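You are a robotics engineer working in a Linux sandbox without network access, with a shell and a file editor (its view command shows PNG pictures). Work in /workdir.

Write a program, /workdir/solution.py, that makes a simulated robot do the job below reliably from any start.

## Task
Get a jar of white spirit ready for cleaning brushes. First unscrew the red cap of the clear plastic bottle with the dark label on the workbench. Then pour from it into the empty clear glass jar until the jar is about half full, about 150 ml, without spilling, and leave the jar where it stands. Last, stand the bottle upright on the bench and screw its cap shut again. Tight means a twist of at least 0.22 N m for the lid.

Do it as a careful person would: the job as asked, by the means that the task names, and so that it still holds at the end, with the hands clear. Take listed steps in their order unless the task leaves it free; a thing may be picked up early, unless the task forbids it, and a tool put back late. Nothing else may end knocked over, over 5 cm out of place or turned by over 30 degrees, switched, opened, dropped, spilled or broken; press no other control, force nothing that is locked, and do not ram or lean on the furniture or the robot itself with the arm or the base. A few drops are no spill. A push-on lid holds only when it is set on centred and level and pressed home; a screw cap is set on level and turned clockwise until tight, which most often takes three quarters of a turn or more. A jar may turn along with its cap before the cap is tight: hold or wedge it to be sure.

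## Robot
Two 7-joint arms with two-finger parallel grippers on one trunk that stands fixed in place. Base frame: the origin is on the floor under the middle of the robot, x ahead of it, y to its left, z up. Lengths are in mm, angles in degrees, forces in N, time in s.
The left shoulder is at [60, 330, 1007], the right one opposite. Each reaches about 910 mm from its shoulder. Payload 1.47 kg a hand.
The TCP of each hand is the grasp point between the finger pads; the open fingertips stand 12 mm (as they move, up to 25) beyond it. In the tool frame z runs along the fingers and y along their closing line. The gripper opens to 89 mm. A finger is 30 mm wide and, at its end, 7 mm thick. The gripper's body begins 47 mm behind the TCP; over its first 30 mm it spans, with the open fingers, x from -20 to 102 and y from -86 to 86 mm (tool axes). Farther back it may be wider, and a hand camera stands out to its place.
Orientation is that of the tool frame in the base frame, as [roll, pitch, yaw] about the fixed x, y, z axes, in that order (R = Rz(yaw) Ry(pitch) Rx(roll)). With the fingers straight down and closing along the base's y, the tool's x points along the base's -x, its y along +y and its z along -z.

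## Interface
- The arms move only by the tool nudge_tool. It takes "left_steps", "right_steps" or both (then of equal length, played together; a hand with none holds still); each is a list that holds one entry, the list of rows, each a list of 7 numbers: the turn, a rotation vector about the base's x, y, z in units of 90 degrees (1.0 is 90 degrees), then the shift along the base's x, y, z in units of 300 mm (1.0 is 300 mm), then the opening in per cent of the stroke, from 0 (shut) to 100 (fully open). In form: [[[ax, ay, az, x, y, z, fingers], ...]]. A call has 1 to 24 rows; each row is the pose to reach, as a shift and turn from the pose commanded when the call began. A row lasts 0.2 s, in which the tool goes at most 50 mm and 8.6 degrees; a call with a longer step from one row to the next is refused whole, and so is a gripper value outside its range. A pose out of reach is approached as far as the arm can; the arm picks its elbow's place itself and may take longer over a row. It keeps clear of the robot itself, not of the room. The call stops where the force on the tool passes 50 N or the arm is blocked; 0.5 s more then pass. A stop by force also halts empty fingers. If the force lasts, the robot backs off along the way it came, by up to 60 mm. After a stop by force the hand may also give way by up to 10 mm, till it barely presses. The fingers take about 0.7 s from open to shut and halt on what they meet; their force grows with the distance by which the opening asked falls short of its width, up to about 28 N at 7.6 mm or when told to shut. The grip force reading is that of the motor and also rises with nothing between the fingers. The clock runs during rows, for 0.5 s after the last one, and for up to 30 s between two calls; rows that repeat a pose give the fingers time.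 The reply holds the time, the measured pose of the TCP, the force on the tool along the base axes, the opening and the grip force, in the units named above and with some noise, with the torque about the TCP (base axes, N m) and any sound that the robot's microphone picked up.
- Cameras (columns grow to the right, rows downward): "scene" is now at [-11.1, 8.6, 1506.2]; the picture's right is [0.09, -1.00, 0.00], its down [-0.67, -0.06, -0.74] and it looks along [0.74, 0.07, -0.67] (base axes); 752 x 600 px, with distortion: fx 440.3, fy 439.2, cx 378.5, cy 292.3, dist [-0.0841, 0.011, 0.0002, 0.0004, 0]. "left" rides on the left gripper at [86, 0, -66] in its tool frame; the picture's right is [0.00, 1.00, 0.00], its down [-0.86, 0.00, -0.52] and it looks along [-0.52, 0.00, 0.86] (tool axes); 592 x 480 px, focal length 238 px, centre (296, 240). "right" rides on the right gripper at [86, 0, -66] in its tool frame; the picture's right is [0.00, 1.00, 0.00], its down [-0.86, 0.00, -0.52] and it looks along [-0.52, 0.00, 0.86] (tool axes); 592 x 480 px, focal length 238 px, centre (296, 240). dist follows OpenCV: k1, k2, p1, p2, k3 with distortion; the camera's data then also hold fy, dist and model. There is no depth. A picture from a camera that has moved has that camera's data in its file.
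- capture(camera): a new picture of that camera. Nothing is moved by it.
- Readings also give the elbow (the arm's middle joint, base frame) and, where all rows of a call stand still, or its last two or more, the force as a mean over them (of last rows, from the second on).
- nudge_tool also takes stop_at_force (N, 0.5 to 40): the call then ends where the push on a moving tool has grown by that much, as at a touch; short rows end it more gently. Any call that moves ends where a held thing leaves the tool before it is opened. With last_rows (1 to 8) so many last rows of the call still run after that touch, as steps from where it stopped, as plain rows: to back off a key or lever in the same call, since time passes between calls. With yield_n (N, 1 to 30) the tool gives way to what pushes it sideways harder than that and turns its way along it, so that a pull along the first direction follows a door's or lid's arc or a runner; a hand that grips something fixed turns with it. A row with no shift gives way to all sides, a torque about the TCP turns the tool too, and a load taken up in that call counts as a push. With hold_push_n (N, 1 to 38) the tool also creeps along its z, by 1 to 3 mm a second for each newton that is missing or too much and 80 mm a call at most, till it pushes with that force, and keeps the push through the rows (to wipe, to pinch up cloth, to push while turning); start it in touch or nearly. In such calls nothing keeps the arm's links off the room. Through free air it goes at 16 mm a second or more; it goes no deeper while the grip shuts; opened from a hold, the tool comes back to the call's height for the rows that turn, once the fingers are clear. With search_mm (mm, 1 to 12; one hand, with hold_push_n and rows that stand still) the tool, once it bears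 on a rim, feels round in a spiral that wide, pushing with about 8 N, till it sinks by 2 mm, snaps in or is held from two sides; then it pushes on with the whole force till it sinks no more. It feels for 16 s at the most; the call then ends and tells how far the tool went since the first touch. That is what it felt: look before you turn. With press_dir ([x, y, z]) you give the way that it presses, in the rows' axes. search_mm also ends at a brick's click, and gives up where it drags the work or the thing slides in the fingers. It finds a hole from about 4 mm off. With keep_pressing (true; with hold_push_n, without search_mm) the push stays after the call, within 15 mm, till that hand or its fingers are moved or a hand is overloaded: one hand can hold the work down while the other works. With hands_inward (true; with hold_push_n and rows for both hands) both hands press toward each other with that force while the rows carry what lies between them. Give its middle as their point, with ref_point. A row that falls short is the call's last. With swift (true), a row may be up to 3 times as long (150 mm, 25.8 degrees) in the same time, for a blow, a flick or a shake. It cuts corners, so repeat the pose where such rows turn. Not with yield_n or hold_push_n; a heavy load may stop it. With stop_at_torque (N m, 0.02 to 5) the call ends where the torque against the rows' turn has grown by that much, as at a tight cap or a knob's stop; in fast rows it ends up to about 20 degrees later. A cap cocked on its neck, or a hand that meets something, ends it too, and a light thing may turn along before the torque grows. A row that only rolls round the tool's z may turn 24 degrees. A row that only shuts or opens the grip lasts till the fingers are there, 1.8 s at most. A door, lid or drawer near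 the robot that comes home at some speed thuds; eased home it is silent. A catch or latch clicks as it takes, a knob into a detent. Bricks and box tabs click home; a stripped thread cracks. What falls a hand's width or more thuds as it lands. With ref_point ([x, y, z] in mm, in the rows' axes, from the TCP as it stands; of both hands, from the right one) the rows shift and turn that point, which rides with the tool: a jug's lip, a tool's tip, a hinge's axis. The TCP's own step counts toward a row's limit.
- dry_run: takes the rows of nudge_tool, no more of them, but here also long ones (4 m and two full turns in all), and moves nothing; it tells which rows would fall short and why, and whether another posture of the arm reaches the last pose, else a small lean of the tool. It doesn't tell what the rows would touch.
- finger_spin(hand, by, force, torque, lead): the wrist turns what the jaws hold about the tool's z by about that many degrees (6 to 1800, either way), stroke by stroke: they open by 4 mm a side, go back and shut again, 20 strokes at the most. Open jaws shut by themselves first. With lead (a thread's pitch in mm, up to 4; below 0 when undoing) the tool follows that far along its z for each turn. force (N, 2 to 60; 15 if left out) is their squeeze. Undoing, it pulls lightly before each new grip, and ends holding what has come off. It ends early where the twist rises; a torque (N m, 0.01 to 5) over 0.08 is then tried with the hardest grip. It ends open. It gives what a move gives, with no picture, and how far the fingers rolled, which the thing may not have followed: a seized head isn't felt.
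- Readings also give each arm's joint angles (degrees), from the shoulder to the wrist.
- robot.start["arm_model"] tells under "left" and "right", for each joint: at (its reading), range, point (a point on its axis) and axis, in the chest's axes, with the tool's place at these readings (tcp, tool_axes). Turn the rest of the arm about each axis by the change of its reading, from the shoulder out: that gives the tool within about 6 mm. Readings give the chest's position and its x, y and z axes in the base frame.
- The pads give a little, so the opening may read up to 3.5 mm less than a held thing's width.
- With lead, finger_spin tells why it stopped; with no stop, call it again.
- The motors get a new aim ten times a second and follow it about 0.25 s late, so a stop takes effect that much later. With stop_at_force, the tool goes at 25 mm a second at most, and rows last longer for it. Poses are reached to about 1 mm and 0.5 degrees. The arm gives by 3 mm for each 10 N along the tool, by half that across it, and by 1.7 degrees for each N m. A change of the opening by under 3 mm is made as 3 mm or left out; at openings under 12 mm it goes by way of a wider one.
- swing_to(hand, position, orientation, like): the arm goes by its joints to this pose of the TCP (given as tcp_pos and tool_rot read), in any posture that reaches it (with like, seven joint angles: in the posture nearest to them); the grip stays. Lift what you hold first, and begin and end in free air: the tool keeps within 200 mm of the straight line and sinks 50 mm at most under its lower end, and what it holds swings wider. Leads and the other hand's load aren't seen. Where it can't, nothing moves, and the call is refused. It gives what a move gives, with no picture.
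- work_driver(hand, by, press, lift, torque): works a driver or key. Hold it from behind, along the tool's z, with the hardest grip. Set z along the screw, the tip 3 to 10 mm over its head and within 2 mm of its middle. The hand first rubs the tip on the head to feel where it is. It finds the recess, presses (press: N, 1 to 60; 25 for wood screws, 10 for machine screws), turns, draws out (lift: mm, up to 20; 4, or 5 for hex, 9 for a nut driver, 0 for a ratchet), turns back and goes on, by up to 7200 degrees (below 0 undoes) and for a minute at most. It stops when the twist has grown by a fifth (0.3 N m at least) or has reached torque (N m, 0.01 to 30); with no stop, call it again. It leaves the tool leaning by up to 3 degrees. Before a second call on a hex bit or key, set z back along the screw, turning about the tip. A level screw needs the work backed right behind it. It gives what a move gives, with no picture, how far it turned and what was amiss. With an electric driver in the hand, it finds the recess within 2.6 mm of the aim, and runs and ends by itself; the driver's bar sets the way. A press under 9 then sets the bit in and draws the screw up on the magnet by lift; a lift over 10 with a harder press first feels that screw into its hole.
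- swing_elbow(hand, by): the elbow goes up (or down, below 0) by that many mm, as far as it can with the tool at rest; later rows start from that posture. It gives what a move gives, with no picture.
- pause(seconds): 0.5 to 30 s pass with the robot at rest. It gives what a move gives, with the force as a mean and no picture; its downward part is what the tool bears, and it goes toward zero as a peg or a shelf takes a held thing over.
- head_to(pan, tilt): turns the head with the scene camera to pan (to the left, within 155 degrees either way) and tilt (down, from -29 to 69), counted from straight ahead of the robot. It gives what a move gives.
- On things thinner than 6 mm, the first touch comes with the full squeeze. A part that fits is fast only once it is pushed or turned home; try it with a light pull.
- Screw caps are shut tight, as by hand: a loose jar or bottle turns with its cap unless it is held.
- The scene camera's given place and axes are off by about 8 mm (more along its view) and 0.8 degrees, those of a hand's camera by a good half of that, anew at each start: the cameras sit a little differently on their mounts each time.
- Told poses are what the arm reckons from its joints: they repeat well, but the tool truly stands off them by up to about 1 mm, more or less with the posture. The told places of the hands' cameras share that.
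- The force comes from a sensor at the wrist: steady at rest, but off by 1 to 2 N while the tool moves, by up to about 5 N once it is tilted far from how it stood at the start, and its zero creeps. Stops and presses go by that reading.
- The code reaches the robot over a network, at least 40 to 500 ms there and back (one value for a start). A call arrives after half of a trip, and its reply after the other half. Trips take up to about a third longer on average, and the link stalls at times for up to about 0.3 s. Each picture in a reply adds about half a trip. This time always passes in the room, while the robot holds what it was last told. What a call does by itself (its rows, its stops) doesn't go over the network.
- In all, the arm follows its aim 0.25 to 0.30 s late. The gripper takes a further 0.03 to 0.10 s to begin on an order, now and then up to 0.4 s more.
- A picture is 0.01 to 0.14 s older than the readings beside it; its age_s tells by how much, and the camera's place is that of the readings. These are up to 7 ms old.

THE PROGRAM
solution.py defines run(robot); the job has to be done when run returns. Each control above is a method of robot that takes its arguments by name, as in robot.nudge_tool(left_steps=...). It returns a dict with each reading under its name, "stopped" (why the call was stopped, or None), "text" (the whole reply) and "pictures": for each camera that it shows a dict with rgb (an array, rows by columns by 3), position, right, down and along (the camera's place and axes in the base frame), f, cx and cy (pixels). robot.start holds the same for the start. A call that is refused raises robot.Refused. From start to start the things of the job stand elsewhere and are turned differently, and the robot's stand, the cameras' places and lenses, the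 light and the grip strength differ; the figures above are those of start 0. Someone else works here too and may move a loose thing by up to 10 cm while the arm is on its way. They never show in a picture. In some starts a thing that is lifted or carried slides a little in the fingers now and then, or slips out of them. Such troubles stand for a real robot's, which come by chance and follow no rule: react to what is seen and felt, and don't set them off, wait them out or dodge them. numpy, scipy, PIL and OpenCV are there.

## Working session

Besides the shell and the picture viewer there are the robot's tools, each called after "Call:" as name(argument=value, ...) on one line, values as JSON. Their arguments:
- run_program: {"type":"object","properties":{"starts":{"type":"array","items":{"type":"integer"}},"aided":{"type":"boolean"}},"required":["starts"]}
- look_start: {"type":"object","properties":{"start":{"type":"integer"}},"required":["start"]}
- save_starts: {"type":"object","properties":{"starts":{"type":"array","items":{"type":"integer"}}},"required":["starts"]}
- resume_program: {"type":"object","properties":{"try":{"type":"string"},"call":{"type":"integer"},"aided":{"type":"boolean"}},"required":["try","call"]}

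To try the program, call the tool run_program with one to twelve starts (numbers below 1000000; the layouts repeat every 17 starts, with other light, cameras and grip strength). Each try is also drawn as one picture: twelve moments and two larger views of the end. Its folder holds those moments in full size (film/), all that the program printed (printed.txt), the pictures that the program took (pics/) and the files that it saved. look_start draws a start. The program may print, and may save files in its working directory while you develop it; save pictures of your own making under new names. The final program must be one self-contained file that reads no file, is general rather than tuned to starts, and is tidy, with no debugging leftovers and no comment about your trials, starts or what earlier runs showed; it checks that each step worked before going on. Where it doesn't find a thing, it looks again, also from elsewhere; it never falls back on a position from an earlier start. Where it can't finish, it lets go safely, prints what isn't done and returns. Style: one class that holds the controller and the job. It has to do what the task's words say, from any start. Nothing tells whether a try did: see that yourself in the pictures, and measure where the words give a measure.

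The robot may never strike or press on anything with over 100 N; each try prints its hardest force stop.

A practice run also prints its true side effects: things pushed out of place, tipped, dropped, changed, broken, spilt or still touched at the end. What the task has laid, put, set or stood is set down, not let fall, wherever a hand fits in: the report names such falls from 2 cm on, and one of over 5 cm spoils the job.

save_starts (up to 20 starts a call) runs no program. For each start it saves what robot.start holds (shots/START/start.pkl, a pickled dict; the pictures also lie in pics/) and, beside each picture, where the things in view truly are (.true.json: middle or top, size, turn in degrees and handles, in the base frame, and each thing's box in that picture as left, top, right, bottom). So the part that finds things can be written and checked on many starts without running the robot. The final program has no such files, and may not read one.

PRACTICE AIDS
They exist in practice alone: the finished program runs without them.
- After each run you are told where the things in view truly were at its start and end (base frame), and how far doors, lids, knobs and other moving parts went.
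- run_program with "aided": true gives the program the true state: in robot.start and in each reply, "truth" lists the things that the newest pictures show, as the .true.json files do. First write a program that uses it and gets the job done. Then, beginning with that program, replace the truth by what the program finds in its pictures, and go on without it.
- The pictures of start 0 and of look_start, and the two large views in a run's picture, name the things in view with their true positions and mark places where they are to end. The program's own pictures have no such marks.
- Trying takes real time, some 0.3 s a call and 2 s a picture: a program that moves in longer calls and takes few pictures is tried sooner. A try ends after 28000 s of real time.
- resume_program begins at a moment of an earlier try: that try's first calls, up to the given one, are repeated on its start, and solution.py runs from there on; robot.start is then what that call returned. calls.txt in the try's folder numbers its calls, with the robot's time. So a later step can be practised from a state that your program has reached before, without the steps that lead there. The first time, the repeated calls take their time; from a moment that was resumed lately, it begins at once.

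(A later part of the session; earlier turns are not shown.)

```bash
cd /workdir; ls; ls dev; wc -l dev/p_*.py; cat dev/build.sh; cat dev/p_head.py dev/p_move.py
```

```text
__pycache__
dev
dev_v1
dev_v2
dev_v3
dev_v4
dev_v5
dev_v6
pics
runs
shots
solution.py
start0
build.sh
cam.py
drop.txt
dump.txt
e1.py
e2.py
e3.py
ed.py
fake.txt
final.py
fing.py
flip.txt
jarview.py
k2.py
k3.py
kin.py
lib.py
lift1.txt
mock.py
mont.py
p_head.py
p_job.py
p_log.py
p_move.py
p_see.py
res17.py
res17.txt
res204.txt
t_bloat.py
t_cal.py
t_close.py
t_close2.py
t_end.py
t_face.py
t_flip.py
t_flow.py
t_level.py
t_level2.py
t_level3.py
t_level4.py
t_level5.py
t_level6.py
t_level7.py
t_level8.py
t_level9.py
t_mask.py
t_rc.py
t_red.py
t_reg.py
t_see.py
t_slide.py
t_slide2.py
t_survey.py
t_wall.py
tail.txt
vol.py
weigh.txt
   97 dev/p_head.py
  654 dev/p_job.py
   48 dev/p_log.py
  122 dev/p_move.py
  258 dev/p_see.py
 1179 total
#!/bin/bash
# usage: build.sh final | build.sh 'python statements using job'
cd /workdir; cat dev/p_head.py dev/p_move.py dev/p_see.py dev/p_job.py > dev/final.py
if [ "$1" = final ]; then cp dev/final.py solution.py; else cat dev/final.py dev/p_log.py > solution.py; printf 'DEV_MAIN = """\n%s\n"""\n' "${1:-job.work()}" >> solution.py; fi
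python3 -m py_compile solution.py
"""Uncap the white spirit, pour about 150 ml of it into the glass jar, and cap it again.

The left hand holds the bottle by its body and pours, while a camera watches the jar fill.
The right hand works the cap and keeps it meanwhile. Lengths are in mm, angles in degrees.
"""
import warnings

import cv2
import numpy as np
from scipy.ndimage import map_coordinates
from scipy.optimize import least_squares
from scipy.spatial.transform import Rotation

HANDS = ("left", "right")
UP = np.array([0.0, 0.0, 1.0])
ROW_SECONDS, ROWS_PER_CALL = 0.2, 24

# The things' shapes. A row of an outline is a height over the bottle's foot, the radius there, and
# how far round it shows from the side that faces a gripping hand.
BOTTLE_RADIUS, BOTTLE_HEIGHT, LIP_RADIUS, RING_HEIGHT = 38.0, 243.0, 12.0, 221.0
BOTTLE_INSIDE = np.array([(2, 30), (9, 37.5), (145, 37.5), (160, 35.5), (170, 32), (210, 14.5), (243, 11.5)])
CAP_WIDTH = 35.0
CAPPED_OUTLINE = [(219.0, 17.2, 180), (243.0, 17.1, 180), (245.2, 16.0, 180), (246.0, 14.5, 180)]
CAP_OUTLINE = [(224.5, 17.2, 180)] + CAPPED_OUTLINE[1:]
LOOSE_OUTLINE = [(0.5, 17.0, 180), (21.0, 17.0, 180)]  # the cap by itself, either way up
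RING_OUTLINE = [(219.5, 16.5, 100), (223.0, 16.5, 100)]  # the red seal ring that stays on the neck
JAR_RADIUS, JAR_HEIGHT, JAR_INNER_RADIUS, JAR_FLOOR = 37.0, 108.0, 34.5, 5.0
RIM_HEIGHT, RIM_RADIUS = 102.0, 31.5  # the dark line that the jar's neck shows in a picture
BOTTLE_NEWTONS, NEWTONS_PER_ML = 0.40, 0.00765

# Straight pieces of an open finger's silhouette in the tool frame, and samples on each.
FINGER_EDGES = [((15.0, 53.2, -18.0), (15.0, 53.2, -6.0), 8), ((15.0, 52.2, 2.0), (15.0, 52.2, 10.0), 6),
                ((15.0, 50.7, 11.9), (15.0, 47.3, 11.9), 4), ((11.0, 44.3, 11.0), (-10.0, 44.3, 11.0), 10),
                ((-13.8, 44.3, 8.0), (-13.8, 44.3, -20.0), 12)]

# Where the hands wait (position, azimuth, pitch), and postures there that are far from all joint limits.
READY = {"left": ((680, 400, 1190), 0, 0), "right": ((520, -280, 1190), 20, 50)}
POSTURES = {"left": (54, 45, -96, 120, -33, -64, 70), "right": (-105, 52, 135, 122, -47, 61, 20)}
# Further places to look from: the right hand's (position, azimuth, pitch) and the head's (pan, tilt).
LOOKOUTS = [(((520, -60, 1230), 35, 50), (10, 42)), (((520, -450, 1230), 5, 45), (-15, 42)),
            (((640, -200, 1200), 25, 55), (0, 52))]

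BODY_GRIP, CAP_GRIP = 130.0, 245.0  # heights of the two grips over the bottle's foot
BODY_DEPTH = 5.0  # how far behind the TCP the bottle's axis lies, in the middle of the pads
LOOSE_GRIP = 26.0  # height of the grip on the cap alone, over the cap's lower face
CAP_OPENING = 60.0  # per cent: clear of the cap, and of the other hand's camera beside it
TARGET_ML, TOLERANCE_ML, ML_PER_DEGREE = 152.0, 15.0, 33.0
TIGHT_TORQUE, THREAD_LEAD = 0.35, 3.0
# The lip's way to the jar: tilt, height over the rim, and distance short of the jar's middle.
LIP_PATH = np.array([(0, 280, 135), (20, 222, 90), (40, 150, 50), (60, 70, 17), (75, 26, 10), (90, 17, 10)])


def heading(azimuth):
    angle = np.radians(azimuth)
    return np.stack([np.cos(angle), np.sin(angle), np.zeros_like(angle)], -1)


def bearing(vector):
    return np.degrees(np.arctan2(vector[..., 1], vector[..., 0]))


def span(vector):
    """The level length of a vector."""
    return np.hypot(vector[..., 0], vector[..., 1])


def turn(axis, angle):
    return Rotation.from_rotvec(angle * axis, degrees=True).as_matrix()


def turn_between(tool, goal):
    return Rotation.from_matrix(goal @ tool.T).as_rotvec(degrees=True)


def facing(azimuth, pitch):
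    """Tool axes with the fingers along an azimuth, pitched down, and the camera on top."""
    left = heading(azimuth + 90)
    return turn(left, pitch) @ np.column_stack([UP, -left, heading(azimuth)])


def circle(count):
    return heading(np.arange(count) * 360 / count)


def bottle_axis(neck):
    """The held bottle's axis in the tool frame, from a point on its neck: it swings inward or slides outward."""
    line = neck - [0, 0, max(neck[2], -BODY_DEPTH)]
    return line / np.linalg.norm(line)


def passing_distance(first, last, point):
    """How near the level lines from first to last come to a point."""
    line = (last - first)[..., :2]
    share = ((point - first)[..., :2] * line).sum(-1) / ((line ** 2).sum(-1) + 1e-9)
    return span(first + np.clip(share, 0, 1)[..., None] * (last - first) - point)


class WhiteSpiritJob:
    """The controller of the two arms and their cameras, and the job that they do."""

    def __init__(self, robot):
        self.robot, self.state = robot, dict(robot.start)
        self.aims = {hand: self.pose(hand) for hand in HANDS}
        self.openings = dict.fromkeys(HANDS, 100.0)
        self.shoulders = {hand: np.add(self.state["chest position"], self.state["arm_model"][hand]["point"][0])
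                          for hand in HANDS}
        self.mounts = {}  # corrections of the hand cameras' places
        self.bench = self.bottle = self.jar = None  # the bench's height, and the feet of the two things
        self.spots = self.room = None  # points on the bench, and how much bare bench lies round each
        self.azimuth = self.empty_force = None  # of the left hand's grip on the bottle
        self.fresh_mouth = np.array([BOTTLE_HEIGHT - BODY_GRIP, 0, -BODY_DEPTH])  # the mouth in the left tool's frame
        self.mouth = self.fresh_mouth  # the same after the bottle has slid in the fingers
        self.pour_way = None  # azimuth and slant of the pour
        self.cap_way, self.cap_in_hand = None, np.zeros(3)  # the cap's place to the neck and the hand as it came off
        self.carried = dict.fromkeys(HANDS)  # the height of each hand's grip on what it has lifted
        self.contents = self.amount = 0.0  # millilitres in the bottle at first, and in the jar

    # ------------------------------------------------------------------ moving

    def call(self, name, **arguments):
        reply = getattr(self.robot, name)(**arguments)
        self.state.update(reply)
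        return reply

    def pose(self, hand):
        tool = Rotation.from_euler("xyz", self.state[f"{hand}_tool_rot"], degrees=True).as_matrix()
        return np.array(self.state[f"{hand}_tcp_pos"]), tool

    def lean(self, hand):
        """How far the camera's side of the hand is turned away from straight up."""
        return np.degrees(np.arccos(np.clip(self.aims[hand][1][2, 0], -1, 1)))

    def shifted(self, hand, shift):
        return self.aims[hand][0] + shift, self.aims[hand][1]

    def rows(self, hand, poses):
        position, tool = self.aims[hand]
        rows = [np.r_[turn_between(tool, t) / 90, (p - position) / 300, self.openings[hand]] for p, t in poses]
        return {f"{hand}_steps": [np.array(rows).tolist()]}

    def reaches(self, hand, *stops):
        return "fall short" not in self.call("dry_run", **self.rows(hand, stops))["text"]

    def move(self, hand, *stops, speed=220.0, turning=38.0, wait=0.0, **options):
        """Go in straight lines through the stops, after a wait. Tells whether a touch ended the move."""
        position, tool = self.aims[hand]
        poses = [self.aims[hand]] * round(wait / ROW_SECONDS)
        for goal, goal_tool in stops:
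            shift, twist = goal - position, turn_between(tool, goal_tool)
            count = 1 + int(max(np.linalg.norm(shift) / speed, np.linalg.norm(twist) / turning) / ROW_SECONDS)
            shares = np.arange(1, count + 1) / count
            poses += [(position + share * shift, turn(twist, share) @ tool) for share in shares]
            position, tool = goal, goal_tool
        for first in range(0, len(poses), ROWS_PER_CALL):
            part = poses[first:first + ROWS_PER_CALL]
            stopped = self.call("nudge_tool", **self.rows(hand, part), **options)["stopped"]
            reached = self.pose(hand)
            short = (np.linalg.norm(reached[0] - part[-1][0]) > 8
                     or np.linalg.norm(turn_between(reached[1], part[-1][1])) > 4)
            self.aims[hand] = reached if stopped or short or "hold_push_n" in options else part[-1]
            if "(right hand): the held thing left" in (stopped or "") and self.carried["right"] == LOOSE_GRIP:
                print("The cap has slipped out of the fingers.")
                self.carried["right"] = None
                return self.move(hand, *stops, speed=speed, turning=turning, **options)
            if stopped and options:
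                return True
            if stopped or short and not options:
                raise RuntimeError(f"the {hand} hand's move ended early: {stopped or 'out of reach'}")
        return False

    def travel(self, hand, goal, height):
        """Go to a pose by way of a height over the bench that is clear of everything."""
        position, tool = self.aims[hand]
        rise, fall = (max(self.bench + height - p[2], 0) * UP for p in (position, goal[0]))
        self.move(hand, (position + rise, tool), (goal[0] + fall, goal[1]), goal)

    def swing(self, hand, position, azimuth, pitch):
        """Take the hand to a pose in its working posture. Where no way is found, unwind the wrist and ask again."""
        angles = Rotation.from_matrix(facing(azimuth, pitch)).as_euler("xyz", degrees=True)
        for _ in range(8):
            try:
                self.call("swing_to", hand=hand, position=list(position), orientation=angles.tolist(),
                          like=list(POSTURES[hand]))
                self.aims[hand] = self.pose(hand)
                return
            except self.robot.Refused:
                self.roll_wrist(hand, 0.85 * self.state[f"{hand}_joint angles"][6])
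        raise RuntimeError(f"the {hand} arm finds no way to its working posture")

    def roll_wrist(self, hand, angle):
        """Roll the tool in place until the arm's last joint reads that angle."""
        position, tool = self.aims[hand]
        way = angle - self.state[f"{hand}_joint angles"][6]
        self.move(hand, *((position, turn(tool[:, 2], share * way) @ tool) for share in (0.5, 1)), turning=80)

    def grip(self, hand, opening):
        self.openings[hand] = opening
        self.move(hand, wait=0.4)

    def holds(self, hand, width):
        return self.openings[hand] == 0 and abs(self.state[f"{hand}_grip_width"] - width) < 0.2 * width

    def take_hold(self, hand, width, thing):
        """Shut the fingers and check that they have stopped at the thing's width."""
        self.grip(hand, 0.0)
        if not self.holds(hand, width):
            raise RuntimeError(f"the fingers missed the {thing}")

    def load(self):
        """The downward force on the left hand at rest."""
        return -self.call("pause", seconds=0.5)["left_mean force"][2]

    def set_down(self, hand):
        """Lower what the hand carries until the bench bears it."""
        gap = self.aims[hand][0][2] - self.bench - self.carried[hand]
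        if not self.move(hand, self.shifted(hand, -(gap + 25) * UP), speed=14, stop_at_force=5):
            raise RuntimeError("the bench was not felt under the hand's load")
        self.carried[hand] = None
```

```bash
cd /workdir; cat dev/p_see.py
```

```text
    # ------------------------------------------------------------------ cameras

    def view_of(self, camera, picture):
        """A picture with its camera's place and axes, corrected for the way it sits on its mount."""
        axes = np.array([picture["right"], picture["down"], picture["along"]], float)
        shift, twist = self.mounts.get(camera, (np.zeros(3), np.eye(3)))
        return dict(picture, camera=camera, position=picture["position"] + shift @ axes, axes=twist @ axes)

    def look(self, camera):
        return self.view_of(camera, self.call("capture", camera=camera)["pictures"][camera])

    @staticmethod
    def project(view, points):
        local = (points - view["position"]) @ view["axes"].T
        flat = local[..., :2] / np.maximum(local[..., 2:], 1.0)
        if view.get("dist") is not None:
            square = np.minimum((flat ** 2).sum(-1, keepdims=True), 3.0)
            flat = flat * (1 + view["dist"][0] * square + view["dist"][1] * square ** 2)
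        return flat * [view["f"], view.get("fy", view["f"])] + [view["cx"] - 0.5, view["cy"] - 0.5]

    def sample(self, view, image, points):
        """The image's values at a two-dimensional array of points; zero outside the picture."""
        pixels = self.project(view, points).astype(np.float32)
        return cv2.remap(image, pixels[..., 0], pixels[..., 1], cv2.INTER_LINEAR)

    def calibrate(self, hand, picture):
        """Find how a hand's camera sits on its mount from the outline of the open fingers."""
        told = self.view_of(None, picture)
        tcp, tool = self.pose(hand)
        points, ahead = [], []
        for side in (1, -1):
            for first, last, count in FINGER_EDGES:
                piece = np.linspace(first, last, count) * [1, side, 1]
                points.append(piece)
                ahead.append(piece + 0.01 * side * (piece[-1] - piece[0]))
        points, ahead = (tcp + np.vstack(p) @ tool.T for p in (points, ahead))
        along = self.project(told, ahead) - self.project(told, points)
        outward = along[:, ::-1] * [-1, 1] / np.linalg.norm(along, axis=1, keepdims=True)
        red = cv2.GaussianBlur(picture["rgb"][..., 0].astype(np.float32), (0, 0), 0.7)

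        def value(pixels):
            return map_coordinates(red, [pixels[..., 1], pixels[..., 0]], order=1, mode="nearest")

        def outline(mount):
            twist = Rotation.from_rotvec(mount[3:], degrees=True).as_matrix()
            return self.project(dict(told, axes=twist @ told["axes"]), points - mount[:3] @ told["axes"])

        steps = np.arange(-18, 18.1, 1.5)
        shifts = np.stack(np.meshgrid(steps, steps, steps), -1).reshape(-1, 3)
        pixels = self.project(told, points - (shifts @ told["axes"])[:, None])
        outer, inner = value(pixels + 2.5 * outward), value(pixels - 2.5 * outward)
        mount = np.r_[shifts[((outer - inner) / (outer + inner + 20)).mean(1).argmax()], 0, 0, 0]
        offsets = np.arange(-4, 4.01, 0.25)
        for _ in range(2):
            pixels = outline(mount)
            profile = value(pixels[:, None] + offsets[:, None] * outward[:, None])
            slope = np.maximum(np.gradient(profile, axis=1), 0) ** 2 + 1e-6
            edge = pixels + (slope @ offsets / slope.sum(1))[:, None] * outward
            clear = profile[:, -1] > 1.5 * profile[:, 0] + 25
            fit = least_squares(lambda m: np.r_[((outline(m) - edge) * outward).sum(1)[clear], 2 * m[3:]],
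                                mount, loss="soft_l1", f_scale=0.5)
            mount = fit.x
        if clear.mean() > 0.7 and np.median(np.abs(fit.fun)) < 0.6:
            self.mounts[hand] = mount[:3], Rotation.from_rotvec(mount[3:], degrees=True).as_matrix()

    # ------------------------------------------------------------------ finding the bottle

    @staticmethod
    def redness(view):
        """How strongly red each pixel is, whatever white glare lies on it; zero away from pure reds."""
        red, green, blue = cv2.split(cv2.GaussianBlur(view["rgb"].astype(np.float32), (0, 0), 0.6))
        strength = red - green - 0.5 * np.abs(green - blue)
        pure = (strength > 0.17 * red + 10) & (green - blue < 0.42 * (red - green))
        return np.maximum(strength, 0) * cv2.dilate(pure.astype(np.uint8), np.ones((5, 5), np.uint8))

    @staticmethod
    def woodiness(view):
        red, green, blue = cv2.split(cv2.medianBlur(view["rgb"], 3).astype(np.float32))
        wood = (red > 70) & (green > 0.6 * red) & (green < 1.05 * red) & (blue < 0.55 * red)
        return wood.astype(np.float32)

    @staticmethod
    def extents(pixels):
        """How far a set of pixels reaches in each of 16 directions."""
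        return (pixels @ circle(16)[:, :2].T).max(0)

    def red_patches(self, view, thinnest=0.0):
        """The extents of all red patches, each with its edge where the red has faded by half.

        Slivers under so many pixels high, such as show through the bottle's neck, are left out.
        """
        red, around = self.redness(view), np.ones((5, 5), np.uint8)
        mask = (red > np.maximum(0.5 * cv2.dilate(red, around), 10)).astype(np.uint8)
        if thinnest:
            mask = cv2.morphologyEx(mask, cv2.MORPH_OPEN, np.ones((int(thinnest) | 1, 3), np.uint8))
        count, labels = cv2.connectedComponents(cv2.dilate(mask, around))
        pixels, labels = np.argwhere(mask)[:, ::-1], labels[mask > 0]
        patches = (pixels[labels == label] for label in range(1, count))
        return [self.extents(patch) + 0.9 for patch in patches if len(patch) >= 40]

    def fit_outline(self, sightings, outline, guess, slack, axes=None):
        """Place a round red thing so that it fits the patches in (view, extents) sightings.

        The guess of its foot may be off by slack along each of the axes, the first of which is the
        thing's own; without them it stands upright. Gives the foot and the misfit.
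        """
        axes = facing(0, 0) if axes is None else axes
        shape = np.vstack([height * UP + radius * heading(np.linspace(-half, half, 33) - 90)
                           for height, radius, half in outline]) @ np.roll(axes, -1, axis=1).T
        compass = circle(16)[:, :2]

        def misfits(x):
            parts = []
            for (view, patch), (bloat, *aim) in zip(sightings, x[3:].reshape(-1, 3)):
                loose = (5.0 if view["camera"] == "scene" else 1.5) * (len(sightings) > 1)
                pixels = np.clip(self.project(view, guess + axes @ x[:3] + shape), -0.9, view["rgb"].shape[1::-1])
                parts.append(self.extents(pixels) + 0.5 * bloat + loose * compass @ aim - patch)
            return np.concatenate(parts)

        x = np.zeros(3 + 3 * len(sightings))
        for loss in ("linear", "soft_l1"):
            x = least_squares(lambda x: np.r_[misfits(x), x[:3] / slack, x[3:]], x, loss=loss, f_scale=0.7).x
        size = np.mean([patch[0] + patch[8] for _, patch in sightings])
        return guess + axes @ x[:3], np.sqrt(np.mean(misfits(x) ** 2)) / (0.5 + 0.015 * size)

    def spot_red(self, view, outline, guess, slack, axes=None):
        """The foot of a round red thing within twice the slack of a guess, and its sighting; or two Nones."""
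        best, least, limits = (None, None), np.inf, [0.0]
        if axes is not None:
            distance = np.linalg.norm(guess + outline[0][0] * axes[:, 0] - view["position"])
            limits = np.array([0.6, 0.85, 1.1]) * min((outline[-1][0] - outline[0][0]) * view["f"] / distance, 13)
        for patch in (patch for thinnest in limits for patch in self.red_patches(view, thinnest)):
            foot, misfit = self.fit_outline([(view, patch)], outline, guess, np.array(slack), axes)
            stray = np.linalg.norm(foot - guess) / max(slack)
            if misfit < 1.5 and stray < 2 and misfit + 0.4 * stray < least:
                best, least = (foot, (view, patch)), misfit + 0.4 * stray
        return best

    def shows_label(self, view, foot):
        """Whether something other than bare bench stands where the bottle's label would be."""
        nearer = np.array([0, 17, 34])[:, None, None] * heading(bearing(view["position"] - foot))
        points = foot + nearer + np.linspace(50, 120, 15)[:, None] * UP
        return self.sample(view, self.woodiness(view), points).mean(1).min() < 0.4

    def search_bottle(self, views):
        """The foot of a capped bottle that at least two of the views agree on, or None."""
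        found = []
        for view in views:
            for patch in self.red_patches(view):
                ray = np.r_[((patch[0] - patch[8]) / 2 - view["cx"]) / view["f"],
                            ((patch[4] - patch[12]) / 2 - view["cy"]) / view["f"], 1] @ view["axes"]
                cap = view["position"] + ray * view["f"] * CAP_WIDTH / (patch[:8] + patch[8:]).min()
                foot, misfit = self.fit_outline([(view, patch)], CAPPED_OUTLINE, cap - 232 * UP, 300)
                if misfit < 1.5 and span(foot) < 1200:
                    found.append((view, patch, foot, misfit))
        best, best_score = None, 1.0
        for _, _, foot, _ in found:
            near = {id(v): (v, p) for v, p, f, _ in sorted(found, key=lambda s: -s[3])
                    if np.linalg.norm(f - foot) < 0.2 * np.linalg.norm(f - v["position"])}
            foot, misfit = self.fit_outline(list(near.values()), CAPPED_OUTLINE, foot, 300)
            labels = sum(self.shows_label(view, foot) for view, _ in near.values())
            if misfit < 1.5 and labels - misfit / 2 > best_score:
                best, best_score = foot, labels - misfit / 2
        return best

    # ------------------------------------------------------------------ finding the jar and the bench

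    def level_grid(self, middle, half_x, half_y, step, height):
        x, y = np.meshgrid(np.arange(-half_x, half_x + 0.1, step), np.arange(-half_y, half_y + 0.1, step))
        return np.stack([x + middle[0], y + middle[1], np.full_like(x, self.bench + height)], -1)

    def rim_scores(self, view, grid):
        """How clearly a thin dark ring of the rim's size shows on bare bench round each grid point."""
        step = grid[0, 1, 0] - grid[0, 0, 0]
        grey = view["rgb"][..., :2].mean(-1, dtype=np.float32)
        light = cv2.GaussianBlur(np.log(self.sample(view, grey, grid) + 10), (0, 0), 1.5 / step)
        wood = self.sample(view, self.woodiness(view), grid)

        def at(image, offset):
            shift = np.array([[1, 0, -offset[0] / step], [0, 1, -offset[1] / step]])
            return cv2.warpAffine(image, shift, image.shape[::-1])

        lines = []
        for way in circle(24):
            inner, outer = (RIM_RADIUS - 7) * way, (RIM_RADIUS + 7) * way
            dip = np.minimum(at(light, inner), at(light, outer)) - at(light, RIM_RADIUS * way)
            lines.append(np.tanh(np.maximum(dip, 0) / 0.15) * at(wood, inner) * at(wood, outer))
        return np.mean(lines, axis=0)

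    def spot_jar(self, view, near, reach):
        """The jar's foot within reach of a point and how clearly it shows, from one view."""
        grid = self.level_grid(near, reach + 42, reach + 42, 1.0, RIM_HEIGHT)
        scores = cv2.GaussianBlur(self.rim_scores(view, grid), (0, 0), 1.0)[42:-42, 42:-42]
        return grid[42:-42, 42:-42].reshape(-1, 3)[scores.argmax()] - RIM_HEIGHT * UP, scores.max()

    def track_jar(self, view, slack):
        """Where this view shows the jar, or None. Follows the jar if it has moved by more than slack."""
        for reach, least in ((130, 0.33), (14, 0.18)):
            foot, score = self.spot_jar(view, self.jar, reach)
            if score > least:
                if span(foot - self.jar) > slack:
                    self.jar = foot
                return foot
        return None

    def aim_scene_camera(self, view, reach):
        """Turn the head's camera on its mount so that it sees the jar where a hand's camera does."""
        foot, score = self.spot_jar(view, self.jar, reach)
        if score > 0.3:
            seen, true = (view["axes"] @ (p + RIM_HEIGHT * UP - view["position"]) for p in (foot, self.jar))
            twist = Rotation.align_vectors([seen], [true])[0].as_matrix()
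            self.mounts["scene"] = np.zeros(3), twist @ self.mounts.get("scene", (0, np.eye(3)))[1]
        return score > 0.3

    def search_jar(self, views):
        """The jar's foot anywhere within the arms' reach, or None."""
        grid = self.level_grid((720, 0), 380, 760, 2.0, RIM_HEIGHT)
        votes = np.zeros(grid.shape[:2], np.float32)
        for view in views:
            width = 45 if view["camera"] == "scene" else 11
            votes += cv2.dilate(np.maximum(self.rim_scores(view, grid) - 0.1, 0), np.ones((width, width), np.uint8))
        near = grid.reshape(-1, 3)[cv2.blur(votes, (9, 9)).argmax()]
        foot, score = max((self.spot_jar(view, near, 25) for view in views if view["camera"] != "scene"),
                          key=lambda spot: spot[1])
        return foot if score > 0.33 else None

    def shows_wall(self, view, foot):
        """Whether the white arms leave this view of the jar's near wall free, with some room to spare."""
        arc = (JAR_RADIUS + 10) * heading(bearing(view["position"] - foot) + np.arange(-60, 61, 10))
        white = (view["rgb"][..., 2] > 0.7 * view["rgb"][..., 0]).astype(np.float32)
        return self.sample(view, white, foot + arc + np.arange(0, 70, 8)[:, None, None] * UP).mean() < 0.03

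    def seen_amount(self, view, foot, expected):
        """The millilitres in the jar, from the dark near edge of the liquid's surface, or None.

        The farther an edge lies from the expected amount, the clearer it has to be.
        """
        light = np.log(cv2.GaussianBlur(view["rgb"][..., 0].astype(np.float32), (0, 0), 0.6) + 10)
        levels = np.arange(JAR_FLOOR + 3, 82, 0.5)
        amounts = (levels - JAR_FLOOR) * np.pi * JAR_INNER_RADIUS ** 2 / 1000
        arc = JAR_INNER_RADIUS * heading(bearing(view["position"] - foot) + np.arange(-40, 41, 5))
        below, above = (self.sample(view, light, foot + arc + (levels[:, None, None] + gap) * UP) for gap in (-2, 2))
        contrast = np.clip(below - above, -0.1, 0.12).mean(1)
        scores = contrast - 0.0005 * np.maximum(np.abs(amounts - expected) - 15, 0)
        best = scores.argmax()
        if scores[best] < 0.04:
            return None
        edge = np.maximum(contrast - 0.6 * contrast[best], 0) * (np.abs(levels - levels[best]) < 4)
        return np.average(amounts, weights=edge)

    def map_bench(self, views):
        """Work out how far each point lies from the bench's edge and from other things on it."""
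        grid = self.level_grid((700, -50), 350, 550, 5.0, 0)
        wood = np.max([cv2.blur(self.sample(view, self.woodiness(view), grid), (5, 5)) for view in views], axis=0)
        bare = (wood > 0.5) | (span(grid - self.bottle) < 45) | (span(grid - self.jar) < 45)
        room = 5.0 * cv2.distanceTransform(np.pad(bare, 1).astype(np.uint8), cv2.DIST_L2, 5)[1:-1, 1:-1]
        self.spots, self.room = grid[::2, ::2].reshape(-1, 3), room[::2, ::2].ravel()
```

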